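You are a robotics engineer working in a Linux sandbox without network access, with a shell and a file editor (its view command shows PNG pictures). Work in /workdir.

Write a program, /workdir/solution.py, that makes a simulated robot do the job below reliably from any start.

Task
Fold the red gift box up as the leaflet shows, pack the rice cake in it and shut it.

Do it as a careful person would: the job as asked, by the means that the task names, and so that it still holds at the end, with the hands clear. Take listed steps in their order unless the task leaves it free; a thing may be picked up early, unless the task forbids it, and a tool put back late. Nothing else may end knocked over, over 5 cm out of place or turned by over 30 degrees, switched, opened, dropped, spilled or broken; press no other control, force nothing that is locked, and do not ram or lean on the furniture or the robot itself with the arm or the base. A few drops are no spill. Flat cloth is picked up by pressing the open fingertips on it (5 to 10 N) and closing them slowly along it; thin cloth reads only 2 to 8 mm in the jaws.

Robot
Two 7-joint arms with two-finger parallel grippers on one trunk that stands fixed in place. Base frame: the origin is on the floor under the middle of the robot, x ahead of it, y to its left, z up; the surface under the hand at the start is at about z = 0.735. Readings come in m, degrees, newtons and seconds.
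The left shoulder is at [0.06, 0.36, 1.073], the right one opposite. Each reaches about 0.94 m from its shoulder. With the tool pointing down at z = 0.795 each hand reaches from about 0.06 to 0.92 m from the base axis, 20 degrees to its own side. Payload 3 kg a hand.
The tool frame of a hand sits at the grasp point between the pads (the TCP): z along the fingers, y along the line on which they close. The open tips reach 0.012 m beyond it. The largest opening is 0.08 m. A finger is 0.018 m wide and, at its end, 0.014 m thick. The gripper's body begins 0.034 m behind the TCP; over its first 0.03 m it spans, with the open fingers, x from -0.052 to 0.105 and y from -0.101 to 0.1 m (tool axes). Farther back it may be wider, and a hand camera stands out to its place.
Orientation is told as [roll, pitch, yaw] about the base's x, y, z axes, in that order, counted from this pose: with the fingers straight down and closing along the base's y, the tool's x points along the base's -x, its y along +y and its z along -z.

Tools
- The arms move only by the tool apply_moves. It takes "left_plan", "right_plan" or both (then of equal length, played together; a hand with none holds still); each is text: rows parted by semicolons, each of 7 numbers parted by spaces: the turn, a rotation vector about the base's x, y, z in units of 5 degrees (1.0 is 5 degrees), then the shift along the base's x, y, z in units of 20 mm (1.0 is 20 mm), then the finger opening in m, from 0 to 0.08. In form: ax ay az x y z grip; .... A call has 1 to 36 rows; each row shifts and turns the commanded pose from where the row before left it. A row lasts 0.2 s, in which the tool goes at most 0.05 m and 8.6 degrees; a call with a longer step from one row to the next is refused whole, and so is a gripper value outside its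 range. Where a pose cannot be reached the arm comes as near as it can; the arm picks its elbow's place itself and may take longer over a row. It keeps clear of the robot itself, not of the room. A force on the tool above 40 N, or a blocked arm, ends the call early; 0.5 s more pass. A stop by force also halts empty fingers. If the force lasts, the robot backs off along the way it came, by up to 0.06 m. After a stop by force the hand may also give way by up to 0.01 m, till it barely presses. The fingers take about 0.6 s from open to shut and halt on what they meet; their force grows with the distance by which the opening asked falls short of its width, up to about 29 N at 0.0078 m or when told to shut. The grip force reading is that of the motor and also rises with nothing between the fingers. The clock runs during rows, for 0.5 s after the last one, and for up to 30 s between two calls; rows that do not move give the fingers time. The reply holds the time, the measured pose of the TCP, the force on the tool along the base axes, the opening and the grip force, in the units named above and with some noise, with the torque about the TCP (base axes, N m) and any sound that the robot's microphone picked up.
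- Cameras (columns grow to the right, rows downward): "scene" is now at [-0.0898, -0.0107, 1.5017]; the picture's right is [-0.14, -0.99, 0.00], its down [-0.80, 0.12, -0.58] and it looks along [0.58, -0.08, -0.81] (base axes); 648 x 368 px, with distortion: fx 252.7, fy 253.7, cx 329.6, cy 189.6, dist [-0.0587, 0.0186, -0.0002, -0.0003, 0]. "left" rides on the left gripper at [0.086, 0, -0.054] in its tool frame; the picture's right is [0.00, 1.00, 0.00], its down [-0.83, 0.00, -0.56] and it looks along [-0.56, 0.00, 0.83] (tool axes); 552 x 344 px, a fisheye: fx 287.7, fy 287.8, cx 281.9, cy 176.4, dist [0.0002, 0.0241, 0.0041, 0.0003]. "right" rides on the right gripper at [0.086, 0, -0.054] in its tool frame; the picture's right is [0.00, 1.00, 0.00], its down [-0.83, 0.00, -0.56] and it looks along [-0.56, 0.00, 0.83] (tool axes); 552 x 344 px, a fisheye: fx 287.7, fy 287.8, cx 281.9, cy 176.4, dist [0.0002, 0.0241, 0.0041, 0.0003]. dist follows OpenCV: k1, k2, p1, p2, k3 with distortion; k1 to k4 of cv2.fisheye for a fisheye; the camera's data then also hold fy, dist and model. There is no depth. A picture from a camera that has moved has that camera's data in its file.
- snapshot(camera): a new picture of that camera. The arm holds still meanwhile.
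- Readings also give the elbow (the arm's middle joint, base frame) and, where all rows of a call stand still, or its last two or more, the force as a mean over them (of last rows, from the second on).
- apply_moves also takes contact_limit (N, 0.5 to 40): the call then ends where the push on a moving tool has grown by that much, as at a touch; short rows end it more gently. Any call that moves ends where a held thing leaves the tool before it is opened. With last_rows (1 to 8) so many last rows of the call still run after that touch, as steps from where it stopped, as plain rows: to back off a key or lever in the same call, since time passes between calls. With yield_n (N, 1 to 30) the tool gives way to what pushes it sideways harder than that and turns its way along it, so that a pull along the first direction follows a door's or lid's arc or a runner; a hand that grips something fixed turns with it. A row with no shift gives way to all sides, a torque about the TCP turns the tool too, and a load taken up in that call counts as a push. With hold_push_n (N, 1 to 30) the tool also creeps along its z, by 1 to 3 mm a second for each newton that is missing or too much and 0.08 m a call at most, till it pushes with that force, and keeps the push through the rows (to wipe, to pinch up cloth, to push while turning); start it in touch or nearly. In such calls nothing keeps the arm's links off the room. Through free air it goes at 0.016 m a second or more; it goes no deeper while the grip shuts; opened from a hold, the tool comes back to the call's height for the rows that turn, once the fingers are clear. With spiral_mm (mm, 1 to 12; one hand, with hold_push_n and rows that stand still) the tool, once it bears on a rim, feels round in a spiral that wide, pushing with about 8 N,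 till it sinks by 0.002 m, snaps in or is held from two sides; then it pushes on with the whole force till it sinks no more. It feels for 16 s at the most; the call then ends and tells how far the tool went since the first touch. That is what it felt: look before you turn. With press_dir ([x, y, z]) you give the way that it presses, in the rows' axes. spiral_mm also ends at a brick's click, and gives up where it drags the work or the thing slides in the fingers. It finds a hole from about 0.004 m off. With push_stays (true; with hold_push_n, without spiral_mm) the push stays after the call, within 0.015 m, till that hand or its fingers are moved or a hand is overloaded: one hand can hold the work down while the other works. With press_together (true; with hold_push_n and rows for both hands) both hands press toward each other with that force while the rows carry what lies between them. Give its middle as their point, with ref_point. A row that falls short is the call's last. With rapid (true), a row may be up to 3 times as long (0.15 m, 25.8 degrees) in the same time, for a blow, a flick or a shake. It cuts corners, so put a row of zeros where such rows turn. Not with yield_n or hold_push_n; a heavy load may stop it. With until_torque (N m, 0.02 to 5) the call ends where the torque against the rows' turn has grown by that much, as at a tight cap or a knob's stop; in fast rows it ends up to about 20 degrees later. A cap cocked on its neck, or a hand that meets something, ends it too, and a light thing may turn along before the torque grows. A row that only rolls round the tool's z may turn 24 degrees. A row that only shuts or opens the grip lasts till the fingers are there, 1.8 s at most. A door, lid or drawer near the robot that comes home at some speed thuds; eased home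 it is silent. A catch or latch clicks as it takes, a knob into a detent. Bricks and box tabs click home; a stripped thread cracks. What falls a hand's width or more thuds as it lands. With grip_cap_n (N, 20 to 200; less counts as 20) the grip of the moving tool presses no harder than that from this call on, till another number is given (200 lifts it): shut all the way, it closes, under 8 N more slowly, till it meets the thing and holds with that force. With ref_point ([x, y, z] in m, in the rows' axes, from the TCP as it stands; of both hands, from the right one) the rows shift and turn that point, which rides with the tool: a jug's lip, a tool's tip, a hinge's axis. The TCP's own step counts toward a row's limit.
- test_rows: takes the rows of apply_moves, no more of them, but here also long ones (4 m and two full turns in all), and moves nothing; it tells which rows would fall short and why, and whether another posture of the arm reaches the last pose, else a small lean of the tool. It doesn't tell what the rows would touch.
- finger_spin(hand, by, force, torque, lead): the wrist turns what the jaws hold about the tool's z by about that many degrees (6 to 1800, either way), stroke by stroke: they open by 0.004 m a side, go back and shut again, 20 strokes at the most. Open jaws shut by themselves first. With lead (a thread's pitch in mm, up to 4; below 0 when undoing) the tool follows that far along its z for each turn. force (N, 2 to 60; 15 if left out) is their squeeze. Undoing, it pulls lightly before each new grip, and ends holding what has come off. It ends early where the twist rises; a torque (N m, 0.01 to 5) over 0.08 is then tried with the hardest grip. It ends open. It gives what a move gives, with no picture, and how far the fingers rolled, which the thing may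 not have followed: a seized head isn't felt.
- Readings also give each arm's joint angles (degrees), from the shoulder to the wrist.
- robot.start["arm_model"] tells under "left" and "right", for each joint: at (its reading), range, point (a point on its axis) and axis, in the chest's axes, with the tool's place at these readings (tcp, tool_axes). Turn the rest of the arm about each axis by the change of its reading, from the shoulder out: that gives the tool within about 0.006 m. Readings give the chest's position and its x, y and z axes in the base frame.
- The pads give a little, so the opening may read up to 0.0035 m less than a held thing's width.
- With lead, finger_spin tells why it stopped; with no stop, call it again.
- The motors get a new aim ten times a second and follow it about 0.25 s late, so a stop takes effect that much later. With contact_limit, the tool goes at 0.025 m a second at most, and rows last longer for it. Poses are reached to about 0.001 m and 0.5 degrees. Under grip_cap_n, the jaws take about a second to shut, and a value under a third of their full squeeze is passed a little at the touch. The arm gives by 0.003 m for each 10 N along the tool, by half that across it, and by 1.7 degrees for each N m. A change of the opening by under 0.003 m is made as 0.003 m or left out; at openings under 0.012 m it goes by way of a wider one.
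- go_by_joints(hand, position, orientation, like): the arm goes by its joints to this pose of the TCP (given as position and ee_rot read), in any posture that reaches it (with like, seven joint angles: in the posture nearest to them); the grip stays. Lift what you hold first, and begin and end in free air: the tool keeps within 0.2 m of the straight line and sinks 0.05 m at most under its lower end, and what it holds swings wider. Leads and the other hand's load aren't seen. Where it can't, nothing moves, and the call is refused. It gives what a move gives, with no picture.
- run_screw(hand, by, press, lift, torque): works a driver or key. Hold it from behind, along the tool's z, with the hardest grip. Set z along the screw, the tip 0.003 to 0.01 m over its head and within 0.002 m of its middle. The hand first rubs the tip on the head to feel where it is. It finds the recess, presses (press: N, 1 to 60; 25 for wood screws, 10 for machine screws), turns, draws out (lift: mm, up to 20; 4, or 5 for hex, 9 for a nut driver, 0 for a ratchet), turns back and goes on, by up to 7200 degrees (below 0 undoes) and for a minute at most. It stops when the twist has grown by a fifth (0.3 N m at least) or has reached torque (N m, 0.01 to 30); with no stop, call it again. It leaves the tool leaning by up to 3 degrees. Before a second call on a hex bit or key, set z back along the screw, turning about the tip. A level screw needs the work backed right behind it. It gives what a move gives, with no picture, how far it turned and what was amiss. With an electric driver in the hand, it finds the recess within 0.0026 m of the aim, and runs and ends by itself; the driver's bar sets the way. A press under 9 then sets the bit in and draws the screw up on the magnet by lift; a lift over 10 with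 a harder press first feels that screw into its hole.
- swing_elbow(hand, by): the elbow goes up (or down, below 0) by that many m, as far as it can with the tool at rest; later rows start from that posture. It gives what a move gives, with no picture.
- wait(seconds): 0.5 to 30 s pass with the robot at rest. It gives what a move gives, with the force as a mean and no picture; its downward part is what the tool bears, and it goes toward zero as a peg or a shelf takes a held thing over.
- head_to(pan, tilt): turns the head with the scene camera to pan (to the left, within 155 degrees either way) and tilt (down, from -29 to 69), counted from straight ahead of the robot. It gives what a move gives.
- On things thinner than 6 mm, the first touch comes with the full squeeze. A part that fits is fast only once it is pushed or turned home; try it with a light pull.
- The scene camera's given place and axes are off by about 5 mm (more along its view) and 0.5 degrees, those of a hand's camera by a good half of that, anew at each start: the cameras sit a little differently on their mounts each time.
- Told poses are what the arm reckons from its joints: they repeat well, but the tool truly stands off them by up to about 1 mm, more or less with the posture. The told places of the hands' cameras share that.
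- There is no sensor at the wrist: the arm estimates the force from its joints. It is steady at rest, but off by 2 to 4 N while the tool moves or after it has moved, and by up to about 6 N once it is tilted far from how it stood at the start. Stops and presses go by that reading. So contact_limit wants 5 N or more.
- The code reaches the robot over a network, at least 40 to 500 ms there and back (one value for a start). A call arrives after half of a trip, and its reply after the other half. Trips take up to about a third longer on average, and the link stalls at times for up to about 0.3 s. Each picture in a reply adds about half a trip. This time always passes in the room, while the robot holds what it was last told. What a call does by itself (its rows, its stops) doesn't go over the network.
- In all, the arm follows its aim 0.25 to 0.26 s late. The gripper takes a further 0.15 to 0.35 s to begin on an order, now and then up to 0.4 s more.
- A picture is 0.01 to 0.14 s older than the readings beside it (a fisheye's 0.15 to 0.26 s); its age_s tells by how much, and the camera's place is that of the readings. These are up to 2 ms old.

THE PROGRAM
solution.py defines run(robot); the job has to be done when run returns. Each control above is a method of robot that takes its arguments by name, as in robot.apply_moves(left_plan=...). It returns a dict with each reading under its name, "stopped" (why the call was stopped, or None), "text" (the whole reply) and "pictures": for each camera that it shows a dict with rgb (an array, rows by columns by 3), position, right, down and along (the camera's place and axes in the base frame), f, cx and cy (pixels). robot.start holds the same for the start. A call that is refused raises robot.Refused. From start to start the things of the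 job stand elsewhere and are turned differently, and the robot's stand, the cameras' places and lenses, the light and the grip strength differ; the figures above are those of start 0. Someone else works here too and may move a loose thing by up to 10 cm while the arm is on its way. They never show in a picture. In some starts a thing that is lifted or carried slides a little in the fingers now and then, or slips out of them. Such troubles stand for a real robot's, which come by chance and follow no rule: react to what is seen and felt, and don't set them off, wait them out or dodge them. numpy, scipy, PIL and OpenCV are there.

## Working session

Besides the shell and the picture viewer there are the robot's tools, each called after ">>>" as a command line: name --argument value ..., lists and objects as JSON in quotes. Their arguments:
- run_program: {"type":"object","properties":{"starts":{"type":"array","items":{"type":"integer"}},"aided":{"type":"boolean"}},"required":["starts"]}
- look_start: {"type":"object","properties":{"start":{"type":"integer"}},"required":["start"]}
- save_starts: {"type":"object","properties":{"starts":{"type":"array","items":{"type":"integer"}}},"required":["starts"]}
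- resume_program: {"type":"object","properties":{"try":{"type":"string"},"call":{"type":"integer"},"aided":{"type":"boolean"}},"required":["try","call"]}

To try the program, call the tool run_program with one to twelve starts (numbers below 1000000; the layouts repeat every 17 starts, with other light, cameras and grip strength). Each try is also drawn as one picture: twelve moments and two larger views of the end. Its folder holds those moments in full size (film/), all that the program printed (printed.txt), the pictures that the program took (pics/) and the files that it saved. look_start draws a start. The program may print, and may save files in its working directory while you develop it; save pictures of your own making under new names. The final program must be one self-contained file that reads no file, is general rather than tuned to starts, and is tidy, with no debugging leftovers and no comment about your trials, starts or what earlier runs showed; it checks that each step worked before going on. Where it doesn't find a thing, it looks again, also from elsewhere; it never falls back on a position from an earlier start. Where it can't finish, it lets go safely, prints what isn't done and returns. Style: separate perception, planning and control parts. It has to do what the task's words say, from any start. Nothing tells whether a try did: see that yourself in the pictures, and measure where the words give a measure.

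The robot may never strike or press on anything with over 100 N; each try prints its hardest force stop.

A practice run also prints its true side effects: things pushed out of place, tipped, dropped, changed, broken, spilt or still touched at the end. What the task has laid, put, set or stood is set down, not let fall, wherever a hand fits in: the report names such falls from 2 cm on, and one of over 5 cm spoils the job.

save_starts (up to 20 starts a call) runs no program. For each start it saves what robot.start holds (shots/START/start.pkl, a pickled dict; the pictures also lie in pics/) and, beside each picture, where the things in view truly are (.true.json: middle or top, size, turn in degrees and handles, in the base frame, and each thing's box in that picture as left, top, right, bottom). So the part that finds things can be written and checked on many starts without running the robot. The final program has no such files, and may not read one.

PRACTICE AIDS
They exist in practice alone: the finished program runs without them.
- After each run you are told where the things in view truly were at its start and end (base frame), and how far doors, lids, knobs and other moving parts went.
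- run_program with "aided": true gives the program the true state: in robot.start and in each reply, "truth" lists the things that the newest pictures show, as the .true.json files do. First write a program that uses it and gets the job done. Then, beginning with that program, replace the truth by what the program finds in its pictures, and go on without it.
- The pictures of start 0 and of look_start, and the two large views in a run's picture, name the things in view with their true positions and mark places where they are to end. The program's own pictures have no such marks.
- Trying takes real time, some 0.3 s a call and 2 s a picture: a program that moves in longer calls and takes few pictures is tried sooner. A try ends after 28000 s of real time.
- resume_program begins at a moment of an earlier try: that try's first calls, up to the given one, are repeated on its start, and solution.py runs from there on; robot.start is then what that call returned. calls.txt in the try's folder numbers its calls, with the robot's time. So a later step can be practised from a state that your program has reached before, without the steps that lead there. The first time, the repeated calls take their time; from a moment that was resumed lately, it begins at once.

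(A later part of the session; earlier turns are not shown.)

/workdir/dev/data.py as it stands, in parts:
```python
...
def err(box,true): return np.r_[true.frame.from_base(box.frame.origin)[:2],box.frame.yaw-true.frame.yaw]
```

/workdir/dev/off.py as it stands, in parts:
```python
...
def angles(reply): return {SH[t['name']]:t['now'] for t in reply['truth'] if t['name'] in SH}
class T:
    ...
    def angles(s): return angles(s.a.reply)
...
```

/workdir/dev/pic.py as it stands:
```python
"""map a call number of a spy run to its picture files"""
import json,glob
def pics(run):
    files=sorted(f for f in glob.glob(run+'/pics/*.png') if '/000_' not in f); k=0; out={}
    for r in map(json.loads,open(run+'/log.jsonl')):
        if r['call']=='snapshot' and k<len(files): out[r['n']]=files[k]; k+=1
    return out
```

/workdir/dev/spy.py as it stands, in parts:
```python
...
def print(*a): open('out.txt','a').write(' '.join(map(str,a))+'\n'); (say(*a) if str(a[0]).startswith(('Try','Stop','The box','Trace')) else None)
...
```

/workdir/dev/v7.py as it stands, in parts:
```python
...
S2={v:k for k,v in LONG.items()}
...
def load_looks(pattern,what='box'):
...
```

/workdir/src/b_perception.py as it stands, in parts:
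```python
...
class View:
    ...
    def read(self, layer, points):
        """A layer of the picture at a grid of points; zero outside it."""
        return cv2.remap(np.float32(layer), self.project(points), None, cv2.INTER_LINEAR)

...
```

```bash
cd /workdir; cat src/a_control.py
```

```text
"""Fold the gift box as its leaflet shows, pack the rice cake and shut the lid.

Lengths are in mm and angles in degrees unless they go to the robot. Work is planned in the box
frame: origin on the board under the middle of the box floor, u toward the lid, v to the left, z up.
"""
import contextlib
import re
from collections import namedtuple

import cv2
import numpy as np
from scipy import ndimage
from scipy.spatial.transform import Rotation

HANDS = ("left", "right")
FINGERS_DOWN = np.diag([-1.0, 1.0, -1.0])
TIP = 12.2  # how far the fingertips reach beyond the TCP

Pose = namedtuple("Pose", "point axes gap")


class Trouble(Exception):
    """A step did not go as planned."""


def turn(axis, angle):
    return Rotation.from_euler(axis, angle, degrees=True).as_matrix()


def cos_sin(angle):
    return np.cos(np.radians(angle)), np.sin(np.radians(angle))


def steps(start, end, size=12):
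    return np.linspace(start, end, int(np.ceil(abs(end - start) / size)) + 1)


def angle_between(axes, other):
    return np.degrees(np.arccos(np.clip((np.trace(axes @ other.T) - 1) / 2, -1, 1)))


class Frame:
    """A level frame on the board. Mirrored, it swaps left and right, hands included."""

    def __init__(self, origin, yaw, side=1):
        self.origin, self.yaw, self.side = np.array(origin, float), yaw, side
        self.flip = np.diag([1.0, side, 1.0])
        self.axes = turn("z", yaw) @ self.flip

    def mirrored(self, side=-1):
        return Frame(self.origin, self.yaw, self.side * side)

    def moved(self, u=0.0, v=0.0, z=0.0, yaw=0.0):
        return Frame(self.to_base((u, v, z)), self.yaw + self.side * yaw, self.side)

    def to_base(self, points):
        return np.asarray(points, float) @ self.axes.T + self.origin

    def from_base(self, points):
        return (np.asarray(points, float) - self.origin) @ self.axes

    def hand(self, name):
        return name if self.side > 0 else HANDS[name == "left"]

    def pose_to_base(self, pose):
        return Pose(self.to_base(pose.point), self.axes @ pose.axes @ self.flip, pose.gap)

    def pose_from_base(self, pose):
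        return Pose(self.from_base(pose.point), self.axes.T @ pose.axes @ self.flip, pose.gap)


# ---------------------------------------------------------------------------------------------
# Control
# ---------------------------------------------------------------------------------------------

FAST, BRISK, FOLD, SLOW = 45, 22, 10, 4  # mm a row
ROW_TURN, CALL_ROWS = 8.3, 36

Beat = namedtuple("Beat", "step rows ways free")


def beat(step=FAST, rows=1, **ways):
    """One stretch that both hands play together; each way is a pose or a list of poses."""
    return Beat(step, rows, {hand: [way] if isinstance(way, Pose) else list(way) for hand, way in ways.items()}, False)


def fly(**ways):
    """A first beat through free air, on which an arm may take up another posture."""
    return beat(**ways)._replace(free=True)


def tilt_and_twist(axes):
    rotation = Rotation.from_matrix(axes @ FINGERS_DOWN)
    _, _, z, w = rotation.as_quat()
    twist = (2 * np.arctan2(z, w) + np.pi) % (2 * np.pi) - np.pi
    return np.append((rotation * Rotation.from_euler("z", -twist)).as_rotvec()[:2], twist)


def blend(start, end, share):
    """A pose between two others; the hand never twists the far way round, where the wrist's range ends."""
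    x, y, twist = (1 - share) * tilt_and_twist(start.axes) + share * tilt_and_twist(end.axes)
    axes = (Rotation.from_rotvec([x, y, 0]) * Rotation.from_euler("z", twist)).as_matrix() @ FINGERS_DOWN
    return Pose(start.point + share * (end.point - start.point), axes, end.gap)


def refined(way):
    return [way[0]] + [blend(a, b, share) for a, b in zip(way, way[1:])
                       for share in np.linspace(0, 1, 2 + int(angle_between(a.axes, b.axes) / 20))[1:]]


def rows_along(way, step):
    """How many rows it takes to reach each pose of a way from its first."""
    legs = [max(np.linalg.norm(b.point - a.point) / step, angle_between(a.axes, b.axes) / ROW_TURN, 1e-6)
            for a, b in zip(way, way[1:])]
    return np.concatenate([[0], np.cumsum(legs)])


def sample(way, marks, count):
    poses = []
    for mark in np.linspace(0, marks[-1], count + 1)[1:]:
        leg = min(np.searchsorted(marks, mark - 1e-9), len(way) - 1)
        poses.append(blend(way[leg - 1], way[leg], (mark - marks[leg - 1]) / (marks[leg] - marks[leg - 1])))
    return poses


def row_text(start, end):
    swing = Rotation.from_matrix(end.axes @ start.axes.T).as_rotvec(degrees=True)
    numbers = [*swing / 5, *(end.point - start.point) / 20, end.gap / 1000]
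    return " ".join(f"{number:.5f}" for number in numbers)


class Arm:
    """Kinematics of one arm, for many postures at once."""

    def __init__(self, start, hand):
        model, chest = start["arm_model"][hand], np.array(start["chest position"])
        to_base = np.array(start["chest axes"]).T
        self.home, self.limits = np.radians(model["at"]), np.radians(model["range"]).T
        self.points = (np.array(model["point"]) @ to_base.T + chest) * 1000
        self.axes = np.array(model["axis"]) @ to_base.T
        self.axes /= np.linalg.norm(self.axes, axis=1, keepdims=True)
        self.tcp = (to_base @ model["tcp"] + chest) * 1000
        self.tool = to_base @ np.array(model["tool_axes"]).T
        self.outward = 1 if hand == "left" else -1

    def forward(self, joints):
        """The joints' points and axes, the TCP and the tool's axes."""
        swing, shift = np.eye(3) + np.zeros((len(joints), 3, 3)), np.zeros((len(joints), 3))
        points, axes = [], []
        for point, axis, angle in zip(self.points, self.axes, (joints - self.home).T):
            points.append(swing @ point + shift)
            axes.append(swing @ axis)
            swing = swing @ Rotation.from_rotvec(angle[:, None] * axis).as_matrix()
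            shift = points[-1] - swing @ point
        return np.stack(points, 1), np.stack(axes, 1), swing @ self.tcp + shift, swing @ self.tool

    def reach(self, pose, joints, rounds, plane=None):
        """Least-motion steps toward the pose, as the controller takes them; a plane's normal also places the elbow."""
        for _ in range(rounds):
            points, axes, tcp, tool = self.forward(joints)
            error = np.hstack([(pose.point - tcp) / 300, Rotation.from_matrix(pose.axes @ tool.transpose(0, 2, 1)).as_rotvec()])
            rates = np.dstack([np.cross(axes, tcp[:, None] - points) / 300, axes])
            if plane is not None:
                lift = np.einsum("njk,nk->nj", np.cross(axes, points[:, 3:4] - points), plane) * (np.arange(7) < 3)
                error = np.column_stack([error, np.einsum("nk,nk->n", points[:, 0] - points[:, 3], plane) / 300])
                rates = np.dstack([rates, lift / 300])
            gram = rates.transpose(0, 2, 1) @ rates + 1e-4 * np.eye(error.shape[1])
            step = (rates @ np.linalg.solve(gram, error[..., None]))[..., 0]
            joints = joints + step / np.maximum(1, np.abs(step).max(1, keepdims=True) / 0.3)
        return joints, np.linalg.norm(error, axis=1)

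    def swivel_axes(self, wrist):
        """The outward and upward directions across the line from the shoulder to the wrist."""
        along = wrist - self.points[0]
        level = np.cross([0, 0, 1], along)
        up = np.cross(along, level)
        return self.outward * level / np.linalg.norm(level, axis=-1, keepdims=True), up / np.linalg.norm(up, axis=-1, keepdims=True)

    def swivel(self, joints):
        """How far the elbow is swung outward from upright."""
        points = self.forward(joints)[0]
        out, up = (((points[:, 3] - points[:, 0]) * axis).sum(1) for axis in self.swivel_axes(points[:, 4]))
        return np.degrees(np.arctan2(out, up))

    def swung(self, pose, joints, swivel):
        """The postures with the tool still at the pose and the elbow swung to the given angles, which must be near."""
        out, up = self.swivel_axes(self.forward(joints)[0][:, 4])
        c, s = cos_sin(np.reshape(swivel, (-1, 1)))
        return self.reach(pose, joints, 4, c * out - s * up)[0]

    def swings(self, pose, joints):
        """For each posture, itself and those to which the elbow can be swung without meeting a limit or flipping the wrist."""
        found = [joints]
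        for step in (-10, 10):
            now = joints
            for _ in range(7):
                swivel = self.swivel(now) + step
                then = self.swung(pose, now, swivel)
                free = (self.room(then) > np.minimum(0.5, self.room(now))) & (np.abs(then - now).max(1) < 0.5)
                now = np.where((free & (np.abs(swivel - 55) < np.maximum(40, np.abs(swivel - step - 55))))[:, None], then, now)
                found.append(now)
        return np.stack(found, 1)

    def elbow_out(self, pose):
        """A posture for the pose from which the elbow can be swung without passing over the shoulder."""
        heading = -self.outward * np.degrees(np.arctan2(*(pose.point - self.points[0])[1::-1]))
        joints = self.reach(pose, np.radians([[heading - 60, 45, 80, 130, -45, 65, 0]]), 30)[0]
        for swivel in steps(self.swivel(joints)[0], 20):
            joints = self.swung(pose, joints, swivel)
        joints[:, 6] = (joints[:, 6] - self.limits[0, 6]) % (2 * np.pi) + self.limits[0, 6]
        return joints

    def stretch(self, pose):
        """How far the wrist is from the shoulder, as a share of what the arm reaches with ease."""
        return np.linalg.norm(pose.point - 220 * pose.axes[:, 2] - self.points[0]) / 770

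    def room(self, joints):
        """The least distance of a joint from its limit, or of the wrist from lying straight, in tens of degrees."""
        low, high = self.limits
        return np.degrees(np.minimum(np.minimum(joints - low, high - joints).min(1), joints[:, 5])) / 10

    def follow(self, joints, poses):
        """Where each posture ends after the poses, and its ease on the way: from 1 on, it has room and keeps the elbow out."""
        ease = np.full(len(joints), np.inf)
        for pose in poses:
            before, (joints, error) = joints, self.reach(pose, joints, 3)
            ease = np.min([ease, self.room(joints), 3 - error / 0.004, 3.2 - np.degrees(np.abs(joints - before)).max(1) / 10,
                           self.swivel(joints) / 12], axis=0)
        return joints, ease


class Arms:
    """Plays planned beats on the robot and keeps track of where both hands were sent."""

    def __init__(self, robot):
        self.robot, self.reply = robot, robot.start
        self.arm = {hand: Arm(robot.start, hand) for hand in HANDS}
        self.aim = {hand: self.measured(hand) for hand in HANDS}
        self.heard = ""

    def call(self, control, **arguments):
        try:
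            self.reply = {**self.reply, **getattr(self.robot, control)(**arguments)}
        except self.robot.Refused as refusal:
            raise Trouble(str(refusal)) from refusal
        self.heard += self.reply["text"].partition("heard:")[2]
        return self.reply

    def measured(self, hand):
        axes = Rotation.from_euler("xyz", self.reply[hand + "_ee_rot"], degrees=True).as_matrix() @ FINGERS_DOWN
        return Pose(np.array(self.reply[hand + "_position"]) * 1000, axes, float(np.clip(self.gap(hand), 0, 80)))

    def gap(self, hand):
        return self.reply[hand + "_finger_gap"] * 1000

    def grip(self, hand):
        return self.reply[hand + "_grip_force"]

    def pinches(self, hand):
        """Whether the jaws, told to shut, have card between them."""
        return self.aim[hand].gap == 0 and 1.5 < self.gap(hand) < 13

    def force(self, hand):
        return np.array(self.reply[hand + "_force"])

    def joints(self, hand):
        return np.radians([self.reply[hand + "_joint angles"]])

    def aimed(self, frame):
        return {hand: frame.pose_from_base(self.aim[frame.hand(hand)]) for hand in HANDS}

    def settle(self, hand):
        """Takes the pose of a hand that bears no load as its aim, since the controller's own aim drifts at stops and releases."""
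        if np.linalg.norm(self.force(hand)) < 7:
            self.aim[hand] = self.measured(hand)._replace(gap=self.aim[hand].gap)

    def tracks(self, frame, beats):
        """The pose of each hand after every row, beginning with the one it starts from."""
        tracks = {hand: [self.aim[hand]] for hand in HANDS}
        for step, least, ways, _ in beats:
            ways = {frame.hand(hand): refined([tracks[frame.hand(hand)][-1]] + [frame.pose_to_base(pose) for pose in way])
                    for hand, way in ways.items()}
            marks = {hand: rows_along(way, step) for hand, way in ways.items()}
            count = max([least] + [int(np.ceil(mark[-1] - 0.01)) for mark in marks.values()])
            for hand, track in tracks.items():
                track += sample(ways[hand], marks[hand], count) if hand in ways else [track[-1]] * count
        return tracks

    def play(self, frame, beats, later=(), **options):
        """Later beats are not played, but the elbows are placed to suit them too."""
        free = beats[0].free
        flight = len(self.tracks(frame, beats[:1])["left"]) if free and len(beats) + len(later) > 1 else 0
        hands = {frame.hand(hand) for each in (*beats, *later) for hand in each.ways}
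        tracks = self.tracks(frame, [*beats, *later])
        whole = all([self.place_elbow(hand, tracks[hand], 1 if free else 0.3, flight) for hand in sorted(hands)])
        for hand in map(frame.hand, beats[0].ways if free else ()):
            self.settle(hand)
        self.send(self.tracks(frame, beats if whole else beats[:1]), options)
        if not whole:
            tracks = self.tracks(frame, [*beats[1:], *later])
            for hand in sorted(hands):
                self.place_elbow(hand, tracks[hand], 1, 0)
            self.send(self.tracks(frame, beats[1:]), options)

    def place_elbow(self, hand, track, enough, flight):
        """Swings the elbow, with the tool at rest, to where the arm follows the track best.

        Tells whether that will do, or another swing is due after the first poses of the track, the flight.
        """
        arm, joints = self.arm[hand], self.joints(hand)
        if track[-1] is track[0] or arm.swivel(joints)[0] < 4 or arm.follow(joints, track[1:])[1][0] >= enough:
            return True
        postures = arm.swings(track[0], joints)[0]
        ease, whole = arm.follow(postures, track)[1], True
        if flight and ease.max() < 1:
            landed, first = arm.follow(postures, track[:flight])
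            second = arm.follow(arm.swings(track[flight - 1], landed).reshape(-1, 7), track[flight - 1:])[1]
            in_two = np.minimum(first, second.reshape(len(postures), -1).max(1))
            if in_two.max() > ease.max() + 0.2:
                ease, whole = in_two, False
        rise = arm.forward(postures)[0][:, 3, 2] - arm.forward(joints)[0][0, 3, 2]
        best = np.argmax(np.minimum(ease, 1.8) + 0.2 * (np.abs(rise) < 1) - arm.swivel(postures) / 400)
        if abs(rise[best]) >= 1:
            self.call("swing_elbow", hand=hand, by=float(rise[best]) / 1000)
            self.settle(hand)
        return whole

    def send(self, tracks, options):
        """Card that gives way in the jaws is reported as a thing lost, and a hand that presses may be stopped by a jolt:
        the rows go on after the first kind of stop, and twice after the second.
        """
        jolts = 0
        while len(tracks["left"]) > 1:
            parts = {hand: track[:CALL_ROWS + 1] for hand, track in tracks.items()}
            moving = [hand for hand, part in parts.items() if part[-1] is not part[0]] or HANDS
            self.call("apply_moves", **options, **{hand + "_plan": ";".join(map(row_text, parts[hand], parts[hand][1:])) for hand in moving})
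            stop = self.reply["stopped"] or ""
            self.aim = {hand: part[-1] for hand, part in parts.items()}
            if not stop and "out of reach" not in self.reply["text"]:
                tracks = {hand: track[CALL_ROWS:] for hand, track in tracks.items()}
                continue
            rows = min([len(parts["left"]) - 1] + [int(row) for row in re.findall(r"row (\d+)", stop)])
            self.aim = {hand: self.measured(hand)._replace(gap=parts[hand][rows].gap) for hand in HANDS}
            jolts += "held thing left" not in stop
            if not stop or jolts > 2 or "contact_limit" in options:
                raise Trouble(stop or "a hand fell short")
            reached = rows - np.argmin([sum(np.linalg.norm(parts[hand][row].point - self.aim[hand].point) for hand in moving).round()
                                        for row in range(rows, 0, -1)])
            tracks = {hand: [self.aim[hand]] + [blend(self.aim[hand], track[reached], share) for share in (1 / 3, 2 / 3)] + track[reached:]
                      for hand, track in tracks.items()}

    def spread_elbows(self):
        for hand, pose in self.aim.items():
            angles = Rotation.from_matrix(pose.axes @ FINGERS_DOWN).as_euler("xyz", degrees=True)
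            self.call("go_by_joints", hand=hand, position=list(pose.point / 1000), orientation=list(angles),
                      like=list(np.degrees(self.arm[hand].elbow_out(pose)[0])))
```

```bash
cd /workdir; cat dev/v7.py; echo ------; cat dev/v8.py; echo -----; cat dev/spy.py; ls runs | tail -40; du -sh runs
```

```text
"""all box looks of spy runs.  L=load_looks(glob) ; each: run,n,label,guess,changed,got,true,fresh,views()"""
exec(open('/workdir/dev/off.py').read()); exec(open('/workdir/dev/data.py').read()); exec(open('/workdir/dev/pic.py').read())
from types import SimpleNamespace as NS
S2={v:k for k,v in LONG.items()}
def tobox(b): return b and Box(Frame(*b[0]),b[1])
def load_looks(pattern,what='box'):
    out=[]
    for run in sorted(glob.glob('/workdir/runs/'+pattern)):
        if not os.path.exists(run+'/looks.jsonl'): continue
        P=pics(run); T={}; th={}; when={}; R={}
        for r in map(json.loads,open(run+'/log.jsonl')):
            for t in r.get('truth',[]): th[t['name']]=t; when[t['name']]=r['n']
            T[r['n']]=(dict(th),{k for k,n in when.items() if n>r['n']-3}); R[r['n']]=r
        lab={}; last=''
        for l in open(run+'/out.txt'):
            w=l.split()
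            if w and w[0].isdigit(): last=w[1]
            elif len(w)>1 and w[0] in('look','cake','held') : lab[int(w[1])]=last
        for k in map(json.loads,open(run+'/looks.jsonl')):
            if k['what']!=what or k['n'] not in P: continue
            n=k['n']; th,fr=T[n]; x=NS(run=run,s=run.split('start')[1],n=n,label=lab.get(n,''),raw=k,th=th,reply=R[n],files=[P[i] for i in (n-2,n-1,n)],mounts=k['mounts'])
            x.true=truth_box(th) if th else None; x.fresh={c for c in CREASES if 'red gift box '+c in fr}
            if what=='box': x.guess=tobox(k['guess']); x.changed=k['changed']; x.got=tobox(k['got'])
            x.views=lambda x=x:[View(picture(f),np.array(x.mounts[f[:-4].split('_')[-1]])) for f in x.files]
            out.append(x)
    return out
def errs(x,b,lim=(5,12)):
    if not b: return 'None',True
    e=err(b,x.true); w={c:b.angles[c]-x.true.angles[c] for c in CREASES if c in x.fresh and abs(b.angles[c]-x.true.angles[c])>lim[S2[c] not in('F','B','Lid')]}
    return '%s %s'%(e,' '.join('%s%+.0f'%(S2[c],d) for c,d in w.items())),bool(np.abs(e*[1,1,1.5]).max()>3.2 or any(c in x.changed or S2[c] in('F','B','Lid') for c in w))
if __name__=='__main__' and len(sys.argv)>1 and sys.argv[1]=='list':
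    L=load_looks(sys.argv[2]); print(len(L))
    for x in L:
        t,bad=errs(x,x.got)
        if bad: print(x.s,x.n,x.label[:22],[S2[c] for c in x.changed],'got',t,'| guess',errs(x,x.guess)[0])
------
"""v8.py pattern start:n ... : pictures with the truth (top) and optional fit"""
_a=__import__('sys').argv[1:]; __import__('sys').argv[1:]=[]
exec(open('/workdir/dev/v7.py').read())
L=load_looks(_a[0]); ims=[]
for a in _a[1:]:
    s,n,*o=a.split(':'); x=[x for x in L if x.s==s and x.n==int(n)][0]; V=x.views()
    b=x.true if not o else x.got if o[0]=='g' else locate_box(x.guess,V,x.changed)
    ims+=[overlay(v,b) if o!=['p'] else cv2.convertScaleAbs(np.ascontiguousarray(v.picture['rgb'][...,::-1]),alpha=1.3) for v in V]
    print(a,x.label,[ (len(v.edges(Shape(b),2.5)[0]),overlap(b,[v])) for v in V] if b else None)
sheet(ims,3)
-----

# ---- development driver ----
import json,traceback,time
say=print
def print(*a): open('out.txt','a').write(' '.join(map(str,a))+'\n'); (say(*a) if str(a[0]).startswith(('Try','Stop','The box','Trace')) else None)
np.set_printoptions(precision=0,suppress=True,linewidth=200)
LONG={'F':'front wall','B':'back wall','Lid':'lid','T':'tuck flap'}
for n_,w_ in (('l','left'),('r','right')):
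    LONG.update({n_+'fe':w_+' front ear',n_+'be':w_+' back ear',n_+'w':w_+' lid wing',n_+'o':w_+' outer wall',n_+'t':w_+' wall top',n_+'i':w_+' inner wall'})
SH={v:k for k,v in LONG.items()}
def dump(f,d): open(f,'a').write(json.dumps(d,default=lambda a:a.tolist() if hasattr(a,'tolist') else [a.origin,a.yaw])+'\n')
class Spy:
    def __init__(s,robot):
        s.robot=robot; s.start=robot.start; s.Refused=robot.Refused; s.n=RESUME['n'] if RESUME else 0; s.things={}; s.when={}; s.notes=[]; s.see(robot.start); s.was={}
    def see(s,r):
        for t in r.get('truth',[]): k=t['name'].replace('red gift box ',''); s.things[k]=t; s.when[k]=s.n
    def __getattr__(s,name):
        def call(**k):
            r=getattr(s.robot,name)(**k); s.n+=1; s.see(r); s.notes+=['HOP']*(name in('go_by_joints','swing_elbow'))
            for l in r['text'].split('\n') if name!='snapshot' else ():
                key=l.split(':')[0]
                if not(key.startswith(('left_','right_','chest','head','time_s','stopped','stops so')) or 'allow a turn' in key): s.notes.append(l[:160])
            if r.get('stopped'): s.notes.append('STOP '+r['stopped'][:110])
            dump('log.jsonl',{'n':s.n,'call':name,'args':k,**{k:v for k,v in r.items() if k not in('pictures','arm_model')}})
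            return r
        return call
    def box(s):
        b=s.things['red gift box']; return Box(Frame((b['centre'][0]*1000,b['centre'][1]*1000,744),b['yaw']+90),{c:s.things.get(c,{'now':0})['now'] for c in CREASES})
    def cake(s): c=s.things['rice cake']; return Cake(np.array(c['centre'])*1000,c['yaw'],0)
    def fresh(s,k): return s.when.get(k,-9)>s.n-3
    def line(s,f):
        if 'red gift box' not in s.things: return ''
        b=s.box(); A=b.angles; t=' '.join('%s=%.0f'%(SH[k],A[k]) for k in CREASES if abs(A[k]-s.was.get(k,0))>2); s.was={k:(v if abs(v-s.was.get(k,0))>2 else s.was.get(k,0)) for k,v in A.items()}
        return 'd%s y%.0f t%d | %s'%(f.from_base(b.frame.origin)[:2],b.frame.yaw-f.yaw,s.things['red gift box']['tilt'],t)
NAMES=[]
def named(n,f):
    def w(*a,**k):
        r=f(*a,**k)
        if isinstance(r,list) and r and isinstance(r[0],Beat): NAMES.append(n)
        return r
    return w
for n_ in PLANS: globals()[n_]=named(n_,globals()[n_])
play0=Arms.play
def play(s,f,beats,later=(),**k):
    name='+'.join(NAMES)+('~' if f.side<0 else ''); NAMES.clear(); SPY.notes=[]; err=''
    try: play0(s,f,beats,later,**k)
    except Trouble as e: err=' TROUBLE '+str(e)[:160]; raise
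    finally:
        R=s.reply; g=JOB.box.frame if JOB.box else GROUND
        print('%d %s t=%.0f %s | %s %s%s'%(SPY.n,name,R['time_s'],SPY.line(g),' '.join('%s%s g%.1f/%.0f'%(h[0],np.array(R[h+'_force'])@g.axes,R[h+'_finger_gap']*1000,R[h+'_grip_force']) for h in HANDS),' '.join(SPY.notes),err))
Arms.play=play
def guarded(f,*a):
    try: return f(*a)
    except Exception: print(traceback.format_exc())
def berr(b,t): return np.r_[t.frame.from_base(b.frame.origin)[:2],b.frame.yaw-t.frame.yaw]
locate0,find_cake0,held0,inside0,calibrate0=locate_box,find_cake,find_held_cake,cake_is_inside,Eyes.calibrate
def locate_box(guess,views,changed,*a):
    t0=time.process_time(); b=guarded(locate0,guess,views,changed,*a); dt=time.process_time()-t0
    dump('looks.jsonl',{'n':SPY.n,'what':'box','guess':guess,'changed':changed,'mounts':JOB.eyes.mounts,'got':b})
    if not SPY.things:
        print('    look',SPY.n,b and berr(b,guess),b and ' '.join('%s=%.0f'%(SH[c],b.angles[c]) for c in CREASES if c in changed or abs(b.angles[c]-guess.angles[c])>4)); return b
    t=SPY.box(); t=t._replace(angles={c:a if SPY.fresh(c) else (b or guess).angles[c] for c,a in t.angles.items()})
    wrong=[c for c in CREASES if b and abs(b.angles[c]-t.angles[c])>(5 if SH[c] in('F','B','Lid') else 12)]
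    helped=ASSIST and SPY.fresh('red gift box') and (not b or np.abs(berr(b,t)*[1,1,1.5]).max()>3.5 or any(c in changed or SH[c] in('F','B','Lid') for c in wrong))
    print('    look %d %.1fs guess%s got%s %s %s'%(SPY.n,dt,berr(guess,t),b and berr(b,t),' '.join('%s%+.0f'%(SH[c],b.angles[c]-t.angles[c]) for c in wrong),'ASSIST'*bool(helped)))
    return t if helped else b
def cake_report(what,c,limit,extra):
    dump('looks.jsonl',{'n':SPY.n,'what':what,'mounts':JOB.eyes.mounts,'got':c,**extra})
    if 'rice cake' not in SPY.things: print('   ',what,SPY.n,c and (c.centre,round(c.yaw))); return c
    t=SPY.cake(); e=c and np.r_[c.centre-t.centre,(c.yaw-t.yaw+90)%180-90]; helped=ASSIST and SPY.fresh('rice cake') and (not c or np.abs(e).max()>limit)
    print('   ',what,SPY.n,t.centre,'t%d'%SPY.things['rice cake']['tilt'],'err',e,'ASSIST'*bool(helped)); return t if helped else c
def find_cake(views,board,near,radius): return cake_report('cake',guarded(find_cake0,views,board,near,radius),8,{'board':board,'near':near,'radius':radius})
def find_held_cake(views,jaws): return cake_report('held',guarded(held0,views,jaws),6,{'jaws':jaws})
def cake_is_inside(box,views):
    r=guarded(inside0,box,views); dump('looks.jsonl',{'n':SPY.n,'what':'inside','guess':box,'mounts':JOB.eyes.mounts,'got':bool(r)})
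    if 'rice cake' not in SPY.things: print('    inside',r); return r
    p=SPY.box().frame.from_base(SPY.cake().centre); t=abs(p[0])<30 and abs(p[1])<30 and p[2]<32
    print('    inside',r,p,'ASSIST'*bool(ASSIST and t!=r)); return t if ASSIST else r
def calibrate(s,blank,views):
    b=calibrate0(s,blank,views); print('    calibrate',SPY.n,b and (berr(b,SPY.box()) if SPY.things else b.frame.origin),*[m*[1,1,1,570,570,570] for m in s.mounts.values()]); return b
Eyes.calibrate=calibrate
init0=Job.__init__
def init(s,robot):
    global JOB; JOB=s; init0(s,robot)
    if RESUME:
        s.box=Box(Frame(*RESUME['box'][0]),RESUME['box'][1]); s.board=Frame(*RESUME['board']); s.cake=Cake(np.array(RESUME['cake'][0]),*RESUME['cake'][1:])
        s.eyes.mounts={k:np.array(v) for k,v in RESUME['mounts'].items()}; s.arms.aim={h:Pose(np.array(p),np.array(R),g) for h,(p,R,g) in RESUME['aim'].items()}
Job.__init__=init
def staged(i,name,f):
    def w(s):
        if RESUME and i<RESUME['stage'] or i>UNTIL: return
        dump('state.jsonl',{'n':SPY.n,'stage':i,'box':s.box,'board':s.board,'cake':s.cake,'mounts':s.eyes.mounts,'aim':s.arms.aim}); f(s)
    return w
for i_,n_ in enumerate(STAGES): setattr(Job,n_,staged(i_,n_,getattr(Job,n_)))
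run0=run
def run(robot):
    global SPY; SPY=Spy(robot); guarded(run0,SPY)
032_start5
032_start8
033_start16
034_start12
034_start16
034_start5
034_start8
035_start1
035_start10
035_start16
035_start3
035_start5
035_start8
036_start0
036_start10
036_start11
036_start12
036_start13
036_start14
036_start15
036_start2
036_start4
036_start6
036_start7
036_start9
037_start0
037_start14
037_start4
038_start14
039_start14
040_start14
041_start10
041_start14
041_start31
041_start4
041_start48
042_start14
043_start14
044_start14
045_start14
885M	runs
```

```bash
cd /workdir; export OMP_NUM_THREADS=1 OPENBLAS_NUM_THREADS=1; ls -d runs/*/ | while read d; do [ -f $d/looks.jsonl ] && echo -n "$(basename $d):$(grep -c '"box"' $d/looks.jsonl) "; done; echo; python3 dev/v7.py list '036*'; echo; python3 dev/v7.py list '035*'; cat dev/data.py dev/pic.py
```

```text
036_start0:3 036_start10:30 036_start11:31 036_start12:31 036_start13:31 036_start14:21 036_start15:3 036_start2:29 036_start4:29 036_start6:30 036_start7:5 036_start9:29 
272
0 50 draw_back ['F', 'B', 'Lid'] got [-0.  1.  0.] F+24 B-14 | guess [-3. -1.  1.] B-13
0 58 draw_back ['F', 'B', 'Lid'] got [-0.  1.  0.] F+24 B-14 | guess [-1. -1.  0.] 
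10 182 set_lid~ ['Lid'] got None | guess [-2.  0. -0.] 
10 217 park~ ['Lid'] got [ 0. -1. -0.] Lid+47 T+39 | guess [-12.  -5.   6.] Lid+44 T+42
11 40 carry [] got [ 0. -1.  1.] F-10 | guess [ 1. -1.  0.] 
12 81 swing_lid~ ['B'] got [3. 2. 0.]  | guess [ 0. -0.  0.] 
12 205 park~ ['Lid'] got [ 1. -1. -1.] Lid+48 T+38 lt-16 | guess [-11.  -2.   4.] Lid+44 T+39
12 213 park~ ['Lid'] got None | guess [ 4. -1.  1.] 
13 28 fold_front_wall ['F'] got [1. 3. 0.]  | guess [-1.  2.  1.] 
13 49 fold_ear ['rfe'] got [1. 0. 1.] F+7 | guess [3. 2. 0.] 
13 58 let_go_front [] got [1. 3. 0.]  | guess [2. 2. 0.] 
13 88 park ['B', 'F', 'ro'] got [1. 4. 0.]  | guess [1. 3. 2.] 
13 98 leave_side [] got [1. 3. 0.]  | guess [-1. -0.  0.] 
14 40 carry [] got [ 3. -4.  0.]  | guess [ 1. -1.  0.] 
14 48 fold_ear ['rfe'] got [-1.  4.  0.]  | guess [-0.  0.  0.] 
14 66 fold_ear~ ['lbe'] got [ 0. -1. -0.] B+6 | guess [ 2.  0. -1.] B+5
15 24 draw_back ['F', 'B', 'Lid'] got [-1. -2.  1.] F+8 | guess [ 1. -2.  1.] F+6
15 29 draw_back ['F', 'B', 'Lid'] got [-1. -1.  0.] F+9 | guess [1. 0. 0.] 
2 44 carry [] got [ 4. -2.  0.]  | guess [ 1. -1.  0.] 
2 52 fold_ear ['rfe'] got [0. 1. 1.] B+12 | guess [0. 1. 0.] 
2 66 fold_ear~ ['lfe'] got [-2. -1. -0.] B+7 | guess [ 0.  0. -0.] 
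2 200 park~ ['Lid'] got None | guess [ 2. -2. -1.] 
4 37 fold_back_wall ['B'] got [ 2. -0.  0.] F-6 | guess [-1.  0.  1.] 
4 43 carry [] got [ 0. -1.  0.] F-7 | guess [ 0.  0. -1.] B+12
4 52 fold_ear ['rfe'] got [1. 1. 0.] B+8 | guess [3. 0. 0.] 
4 67 fold_ear~ ['lfe'] got [-0. -1. -0.] B+8 | guess [ 1.  0. -0.] F+6
7 58 draw_back ['F', 'B', 'Lid'] got [ 0.  0. -1.] F+8 | guess [-2. -1. -0.] 
7 67 draw_back ['F', 'B', 'Lid'] got [ 1.  1. -1.] F+8 | guess [-1.  2.  0.] 
9 202 park~ ['Lid'] got None | guess [ 1. -2. -2.] 

0
"""looks(run) -> list of (n, {camera: picture}, truth Box)"""
import json,glob
def picture(f):
    p=json.load(open(f[:-4]+'.json')); p['rgb']=cv2.imread(f)[...,::-1]; p['file']=f; return p
def truth_box(th):
    b=th['red gift box']; return Box(Frame((b['centre'][0]*1000,b['centre'][1]*1000,744),b['yaw']+90),{c:th.get('red gift box '+c,{'now':0})['now'] for c in CREASES})
def looks(run):
    files=sorted(f for f in glob.glob(run+'/pics/*.png') if '/000_' not in f); th={}; out=[]; prev=None; k=0
    for r in map(json.loads,open(run+'/log.jsonl')):
        for t in r.get('truth',[]): th[t['name']]=t
        if r['call']=='snapshot' and k<len(files):
            f=files[k]; k+=1
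            if prev!='snapshot': out.append([r['n'],{},None,None])
            out[-1][1][f[:-4].split('_')[-1]]=picture(f); out[-1][2]=truth_box(th); out[-1][3]=dict(th)
        prev=r['call']
    return out
def overlay(view,box,k=1,reach=2.5):
    im=cv2.resize(np.ascontiguousarray(view.picture['rgb'][...,::-1]),None,fx=k,fy=k,interpolation=cv2.INTER_CUBIC); im=cv2.convertScaleAbs(im,alpha=1.3); s=Shape(box); F=s.faces(view.place)
    for p in view.project(F[~s.hidden(view.place,F,RIM.owner)]): cv2.circle(im,tuple(np.int32((p+.5)*k)),0 if k<2 else 1,(255,255,0),-1)
    c,P,A,o,n=view.edges(s,reach)
    for p,e in zip(view.project(P+A*o[:,None]),o/n): cv2.circle(im,tuple(np.int32((p+.5)*k)),1,(0,255,0) if abs(e)<1.5 else (255,0,255),-1)
    return im
def sheet(ims,cols,name='a'):
    H=max(i.shape[0] for i in ims);W=max(i.shape[1] for i in ims); ims=[cv2.copyMakeBorder(i,0,H-i.shape[0],0,W-i.shape[1],0) for i in ims]; ims+=[ims[0]*0]*(-len(ims)%cols)
    cv2.imwrite('/workdir/dev/%s.png'%name,np.vstack([np.hstack(ims[i:i+cols]) for i in range(0,len(ims),cols)]))
def err(box,true): return np.r_[true.frame.from_base(box.frame.origin)[:2],box.frame.yaw-true.frame.yaw]
"""map a call number of a spy run to its picture files"""
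import json,glob
def pics(run):
    files=sorted(f for f in glob.glob(run+'/pics/*.png') if '/000_' not in f); k=0; out={}
    for r in map(json.loads,open(run+'/log.jsonl')):
        if r['call']=='snapshot' and k<len(files): out[r['n']]=files[k]; k+=1
    return out
```

```bash
cd /workdir; export OMP_NUM_THREADS=1 OPENBLAS_NUM_THREADS=1; cat > dev/v9.py <<'E'
import sys; _a=sys.argv[1:]; sys.argv[1:]=[]
exec(open('/workdir/dev/v7.py').read())
from collections import OrderedDict
L=load_looks(_a[0]); G=OrderedDict()
for x in L:
    if x.s in('0','15','7'): continue
    k=(x.label,tuple(S2[c] for c in x.changed)); G.setdefault(k,[]).append(x)
for k,X in G.items():
    E=np.array([err(x.guess,x.true) for x in X]); Gt=np.array([err(x.got,x.true) for x in X if x.got])
    T=lambda c:np.array([x.true.angles[LONG[c]] for x in X])
    Q=lambda c:np.array([x.got.angles[LONG[c]]-x.true.angles[LONG[c]] for x in X if x.got])
    print('%-20s %-12s n%d guess'%(k[0][:20],','.join(k[1]),len(X)),E.mean(0).round(0),E.std(0).round(1),'got rms',np.sqrt((Gt**2).mean(0)).round(1),' '.join('%s %.0f..%.0f(%.0f)'%(c,T(c).min(),T(c).max(),np.sqrt((Q(c)**2).mean())) for c in dict.fromkeys(['F','B','Lid',*k[1]])))
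E
python3 dev/v9.py '036*'
```

```text
slide_forward                     n9 guess [-1.  6.  1.] [1. 1. 0.] got rms [1. 1. 0.] F 0..0(1) B -0..-0(0) Lid -0..-0(1)
press_blank+leave_fr B            n9 guess [ 3. -1.  1.] [1. 1. 0.] got rms [1. 1. 0.] F -0..0(2) B 11..12(1) Lid 0..0(1)
fold_front_wall      F            n9 guess [-2. -1.  1.] [1. 1. 0.] got rms [1. 1. 0.] F 64..65(2) B 11..12(1) Lid 0..0(1)
fold_back_wall       B            n9 guess [-1.  1.  1.] [2. 1. 0.] got rms [1. 1. 0.] F 64..65(3) B 60..63(0) Lid 1..4(0)
carry                             n9 guess [ 1.  0. -0.] [1. 1. 0.] got rms [2. 2. 0.] F 61..67(4) B 50..61(2) Lid -2..4(1)
fold_ear             rbe          n9 guess [ 1. -1.  0.] [1. 1. 0.] got rms [1. 2. 0.] F 61..67(1) B 48..53(2) Lid -2..4(1) rbe 70..73(1)
fold_ear             rfe          n9 guess [1. 1. 0.] [1. 1. 0.] got rms [1. 2. 0.] F 61..67(3) B 48..53(5) Lid -2..4(1) rfe 69..71(4)
raise_side           ro           n9 guess [-1.  0. -0.] [1. 1. 0.] got rms [1. 2. 0.] F 61..67(2) B 48..53(1) Lid -2..4(1) ro 44..46(1)
let_go_front                      n9 guess [ 0.  2. -0.] [1. 1. 0.] got rms [1. 2. 0.] F 61..67(1) B 50..56(2) Lid -1..6(1)
fold_ear~            lfe          n9 guess [ 0.  1. -0.] [1. 1. 0.] got rms [1. 1. 0.] F 58..60(1) B 49..56(4) Lid -1..6(1) lfe 64..67(2)
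fold_ear~            lbe          n9 guess [ 1.  1. -0.] [1. 1. 0.] got rms [1. 1. 0.] F 58..60(2) B 49..56(2) Lid -1..6(1) lbe 74..79(1)
set_gap~             B            n9 guess [-0. -1.  0.] [1. 1. 0.] got rms [1. 1. 0.] F 58..60(2) B 49..56(2) Lid -1..4(1)
raise_side~          lo           n9 guess [ 0. -0. -0.] [1. 1. 0.] got rms [1. 1. 0.] F 58..60(1) B 50..57(1) Lid -1..6(1) lo 44..46(1)
swing_lid~           B            n9 guess [-1. -0.  0.] [1. 1. 0.] got rms [2. 1. 0.] F 58..60(2) B 80..82(1) Lid 4..8(2)
park                 B,F,ro       n9 guess [1. 1. 2.] [1. 1. 0.] got rms [1. 2. 0.] F 84..88(1) B 83..87(1) Lid -1..5(1) ro 14..25(3)
leave_side                        n18 guess [-0. -0.  0.] [2. 1. 0.] got rms [1. 1. 0.] F 87..90(1) B 87..89(1) Lid -52..4(1)
set_gap~             lo           n9 guess [0. 0. 0.] [1. 2. 0.] got rms [1. 1. 0.] F 88..88(2) B 87..88(0) Lid -1..4(1) lo 46..47(1)
leave_side~                       n9 guess [-2.  1. -0.] [1. 1. 0.] got rms [1. 2. 0.] F 89..89(1) B 89..90(1) Lid -1..2(1)
fold_wing~           lw           n9 guess [ 1. -1.  0.] [1. 0. 0.] got rms [1. 1. 1.] F 89..89(1) B 90..90(1) Lid -1..2(1) lw 73..77(3)
push_lid_back~       Lid          n9 guess [1. 0. 1.] [1. 1. 0.] got rms [2. 1. 0.] F 89..90(1) B 89..89(1) Lid -52..-51(1)
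lay_cake                          n8 guess [-1. -1. -0.] [1. 0. 0.] got rms [1. 1. 0.] F 89..89(1) B 89..89(1) Lid -51..-50(1)
set_lid~             Lid          n8 guess [-2. -0. -0.] [1. 1. 0.] got rms [1. 2. 0.] F 89..89(2) B 90..91(2) Lid -7..-5(2)
fold_tuck            T            n8 guess [ 2. -0. -0.] [1. 1. 0.] got rms [1. 1. 0.] F 89..89(2) B 90..90(2) Lid -6..-5(2) T 60..65(3)
let_go_lid~          Lid          n8 guess [ 1. -0. -0.] [1. 1. 0.] got rms [1. 1. 0.] F 88..90(2) B 90..91(2) Lid -11..-9(2)
fold_wing            rw           n8 guess [ 0. -1.  0.] [1. 1. 0.] got rms [1. 1. 1.] F 88..90(1) B 90..90(1) Lid -19..-17(2) rw 70..72(2)
leave_side~          Lid          n8 guess [ 0. -0. -0.] [0. 1. 1.] got rms [0. 1. 0.] F 89..90(1) B 90..90(2) Lid -19..-17(2)
take_wings+wings_in+ Lid          n9 guess [4. 0. 0.] [2. 6. 1.] got rms [2. 1. 0.] F 89..90(1) B 91..91(1) Lid 18..33(1)
park~                Lid          n10 guess [-0. -2. -0.] [6. 1. 3.] got rms [1. 1. 0.] F 89..91(1) B 90..91(2) Lid 46..92(25)
draw_back            Lid          n4 guess [-3. -0.  1.] [2. 2. 1.] got rms [1. 1. 0.] F 90..91(2) B 91..91(1) Lid -6..-6(2)
leave_side           ro,rt,ri     n1 guess [-2. -1. -1.] [0. 0. 0.] got rms [1. 1. 0.] F 85..85(1) B 83..83(0) Lid -1..-1(0) ro 26..26(0) rt 21..21(6) ri -0..-0(0)
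```

```bash
cd /workdir; export OMP_NUM_THREADS=1 OPENBLAS_NUM_THREADS=1; python3 dev/v8.py '036*' 14:48 2:52 13:88
```

```text
14:48 fold_ear [(36, array([22341.,   771.])), (17, array([13138.,   579.])), (56, array([18844.,   453.]))]
2:52 fold_ear [(35, array([23978.,  1037.])), (6, array([13050.,   660.])), (38, array([19161.,   626.]))]
13:88 park [(115, array([22353.,  2693.])), (39, array([4423.,  243.])), (107, array([7442.,  638.]))]
```

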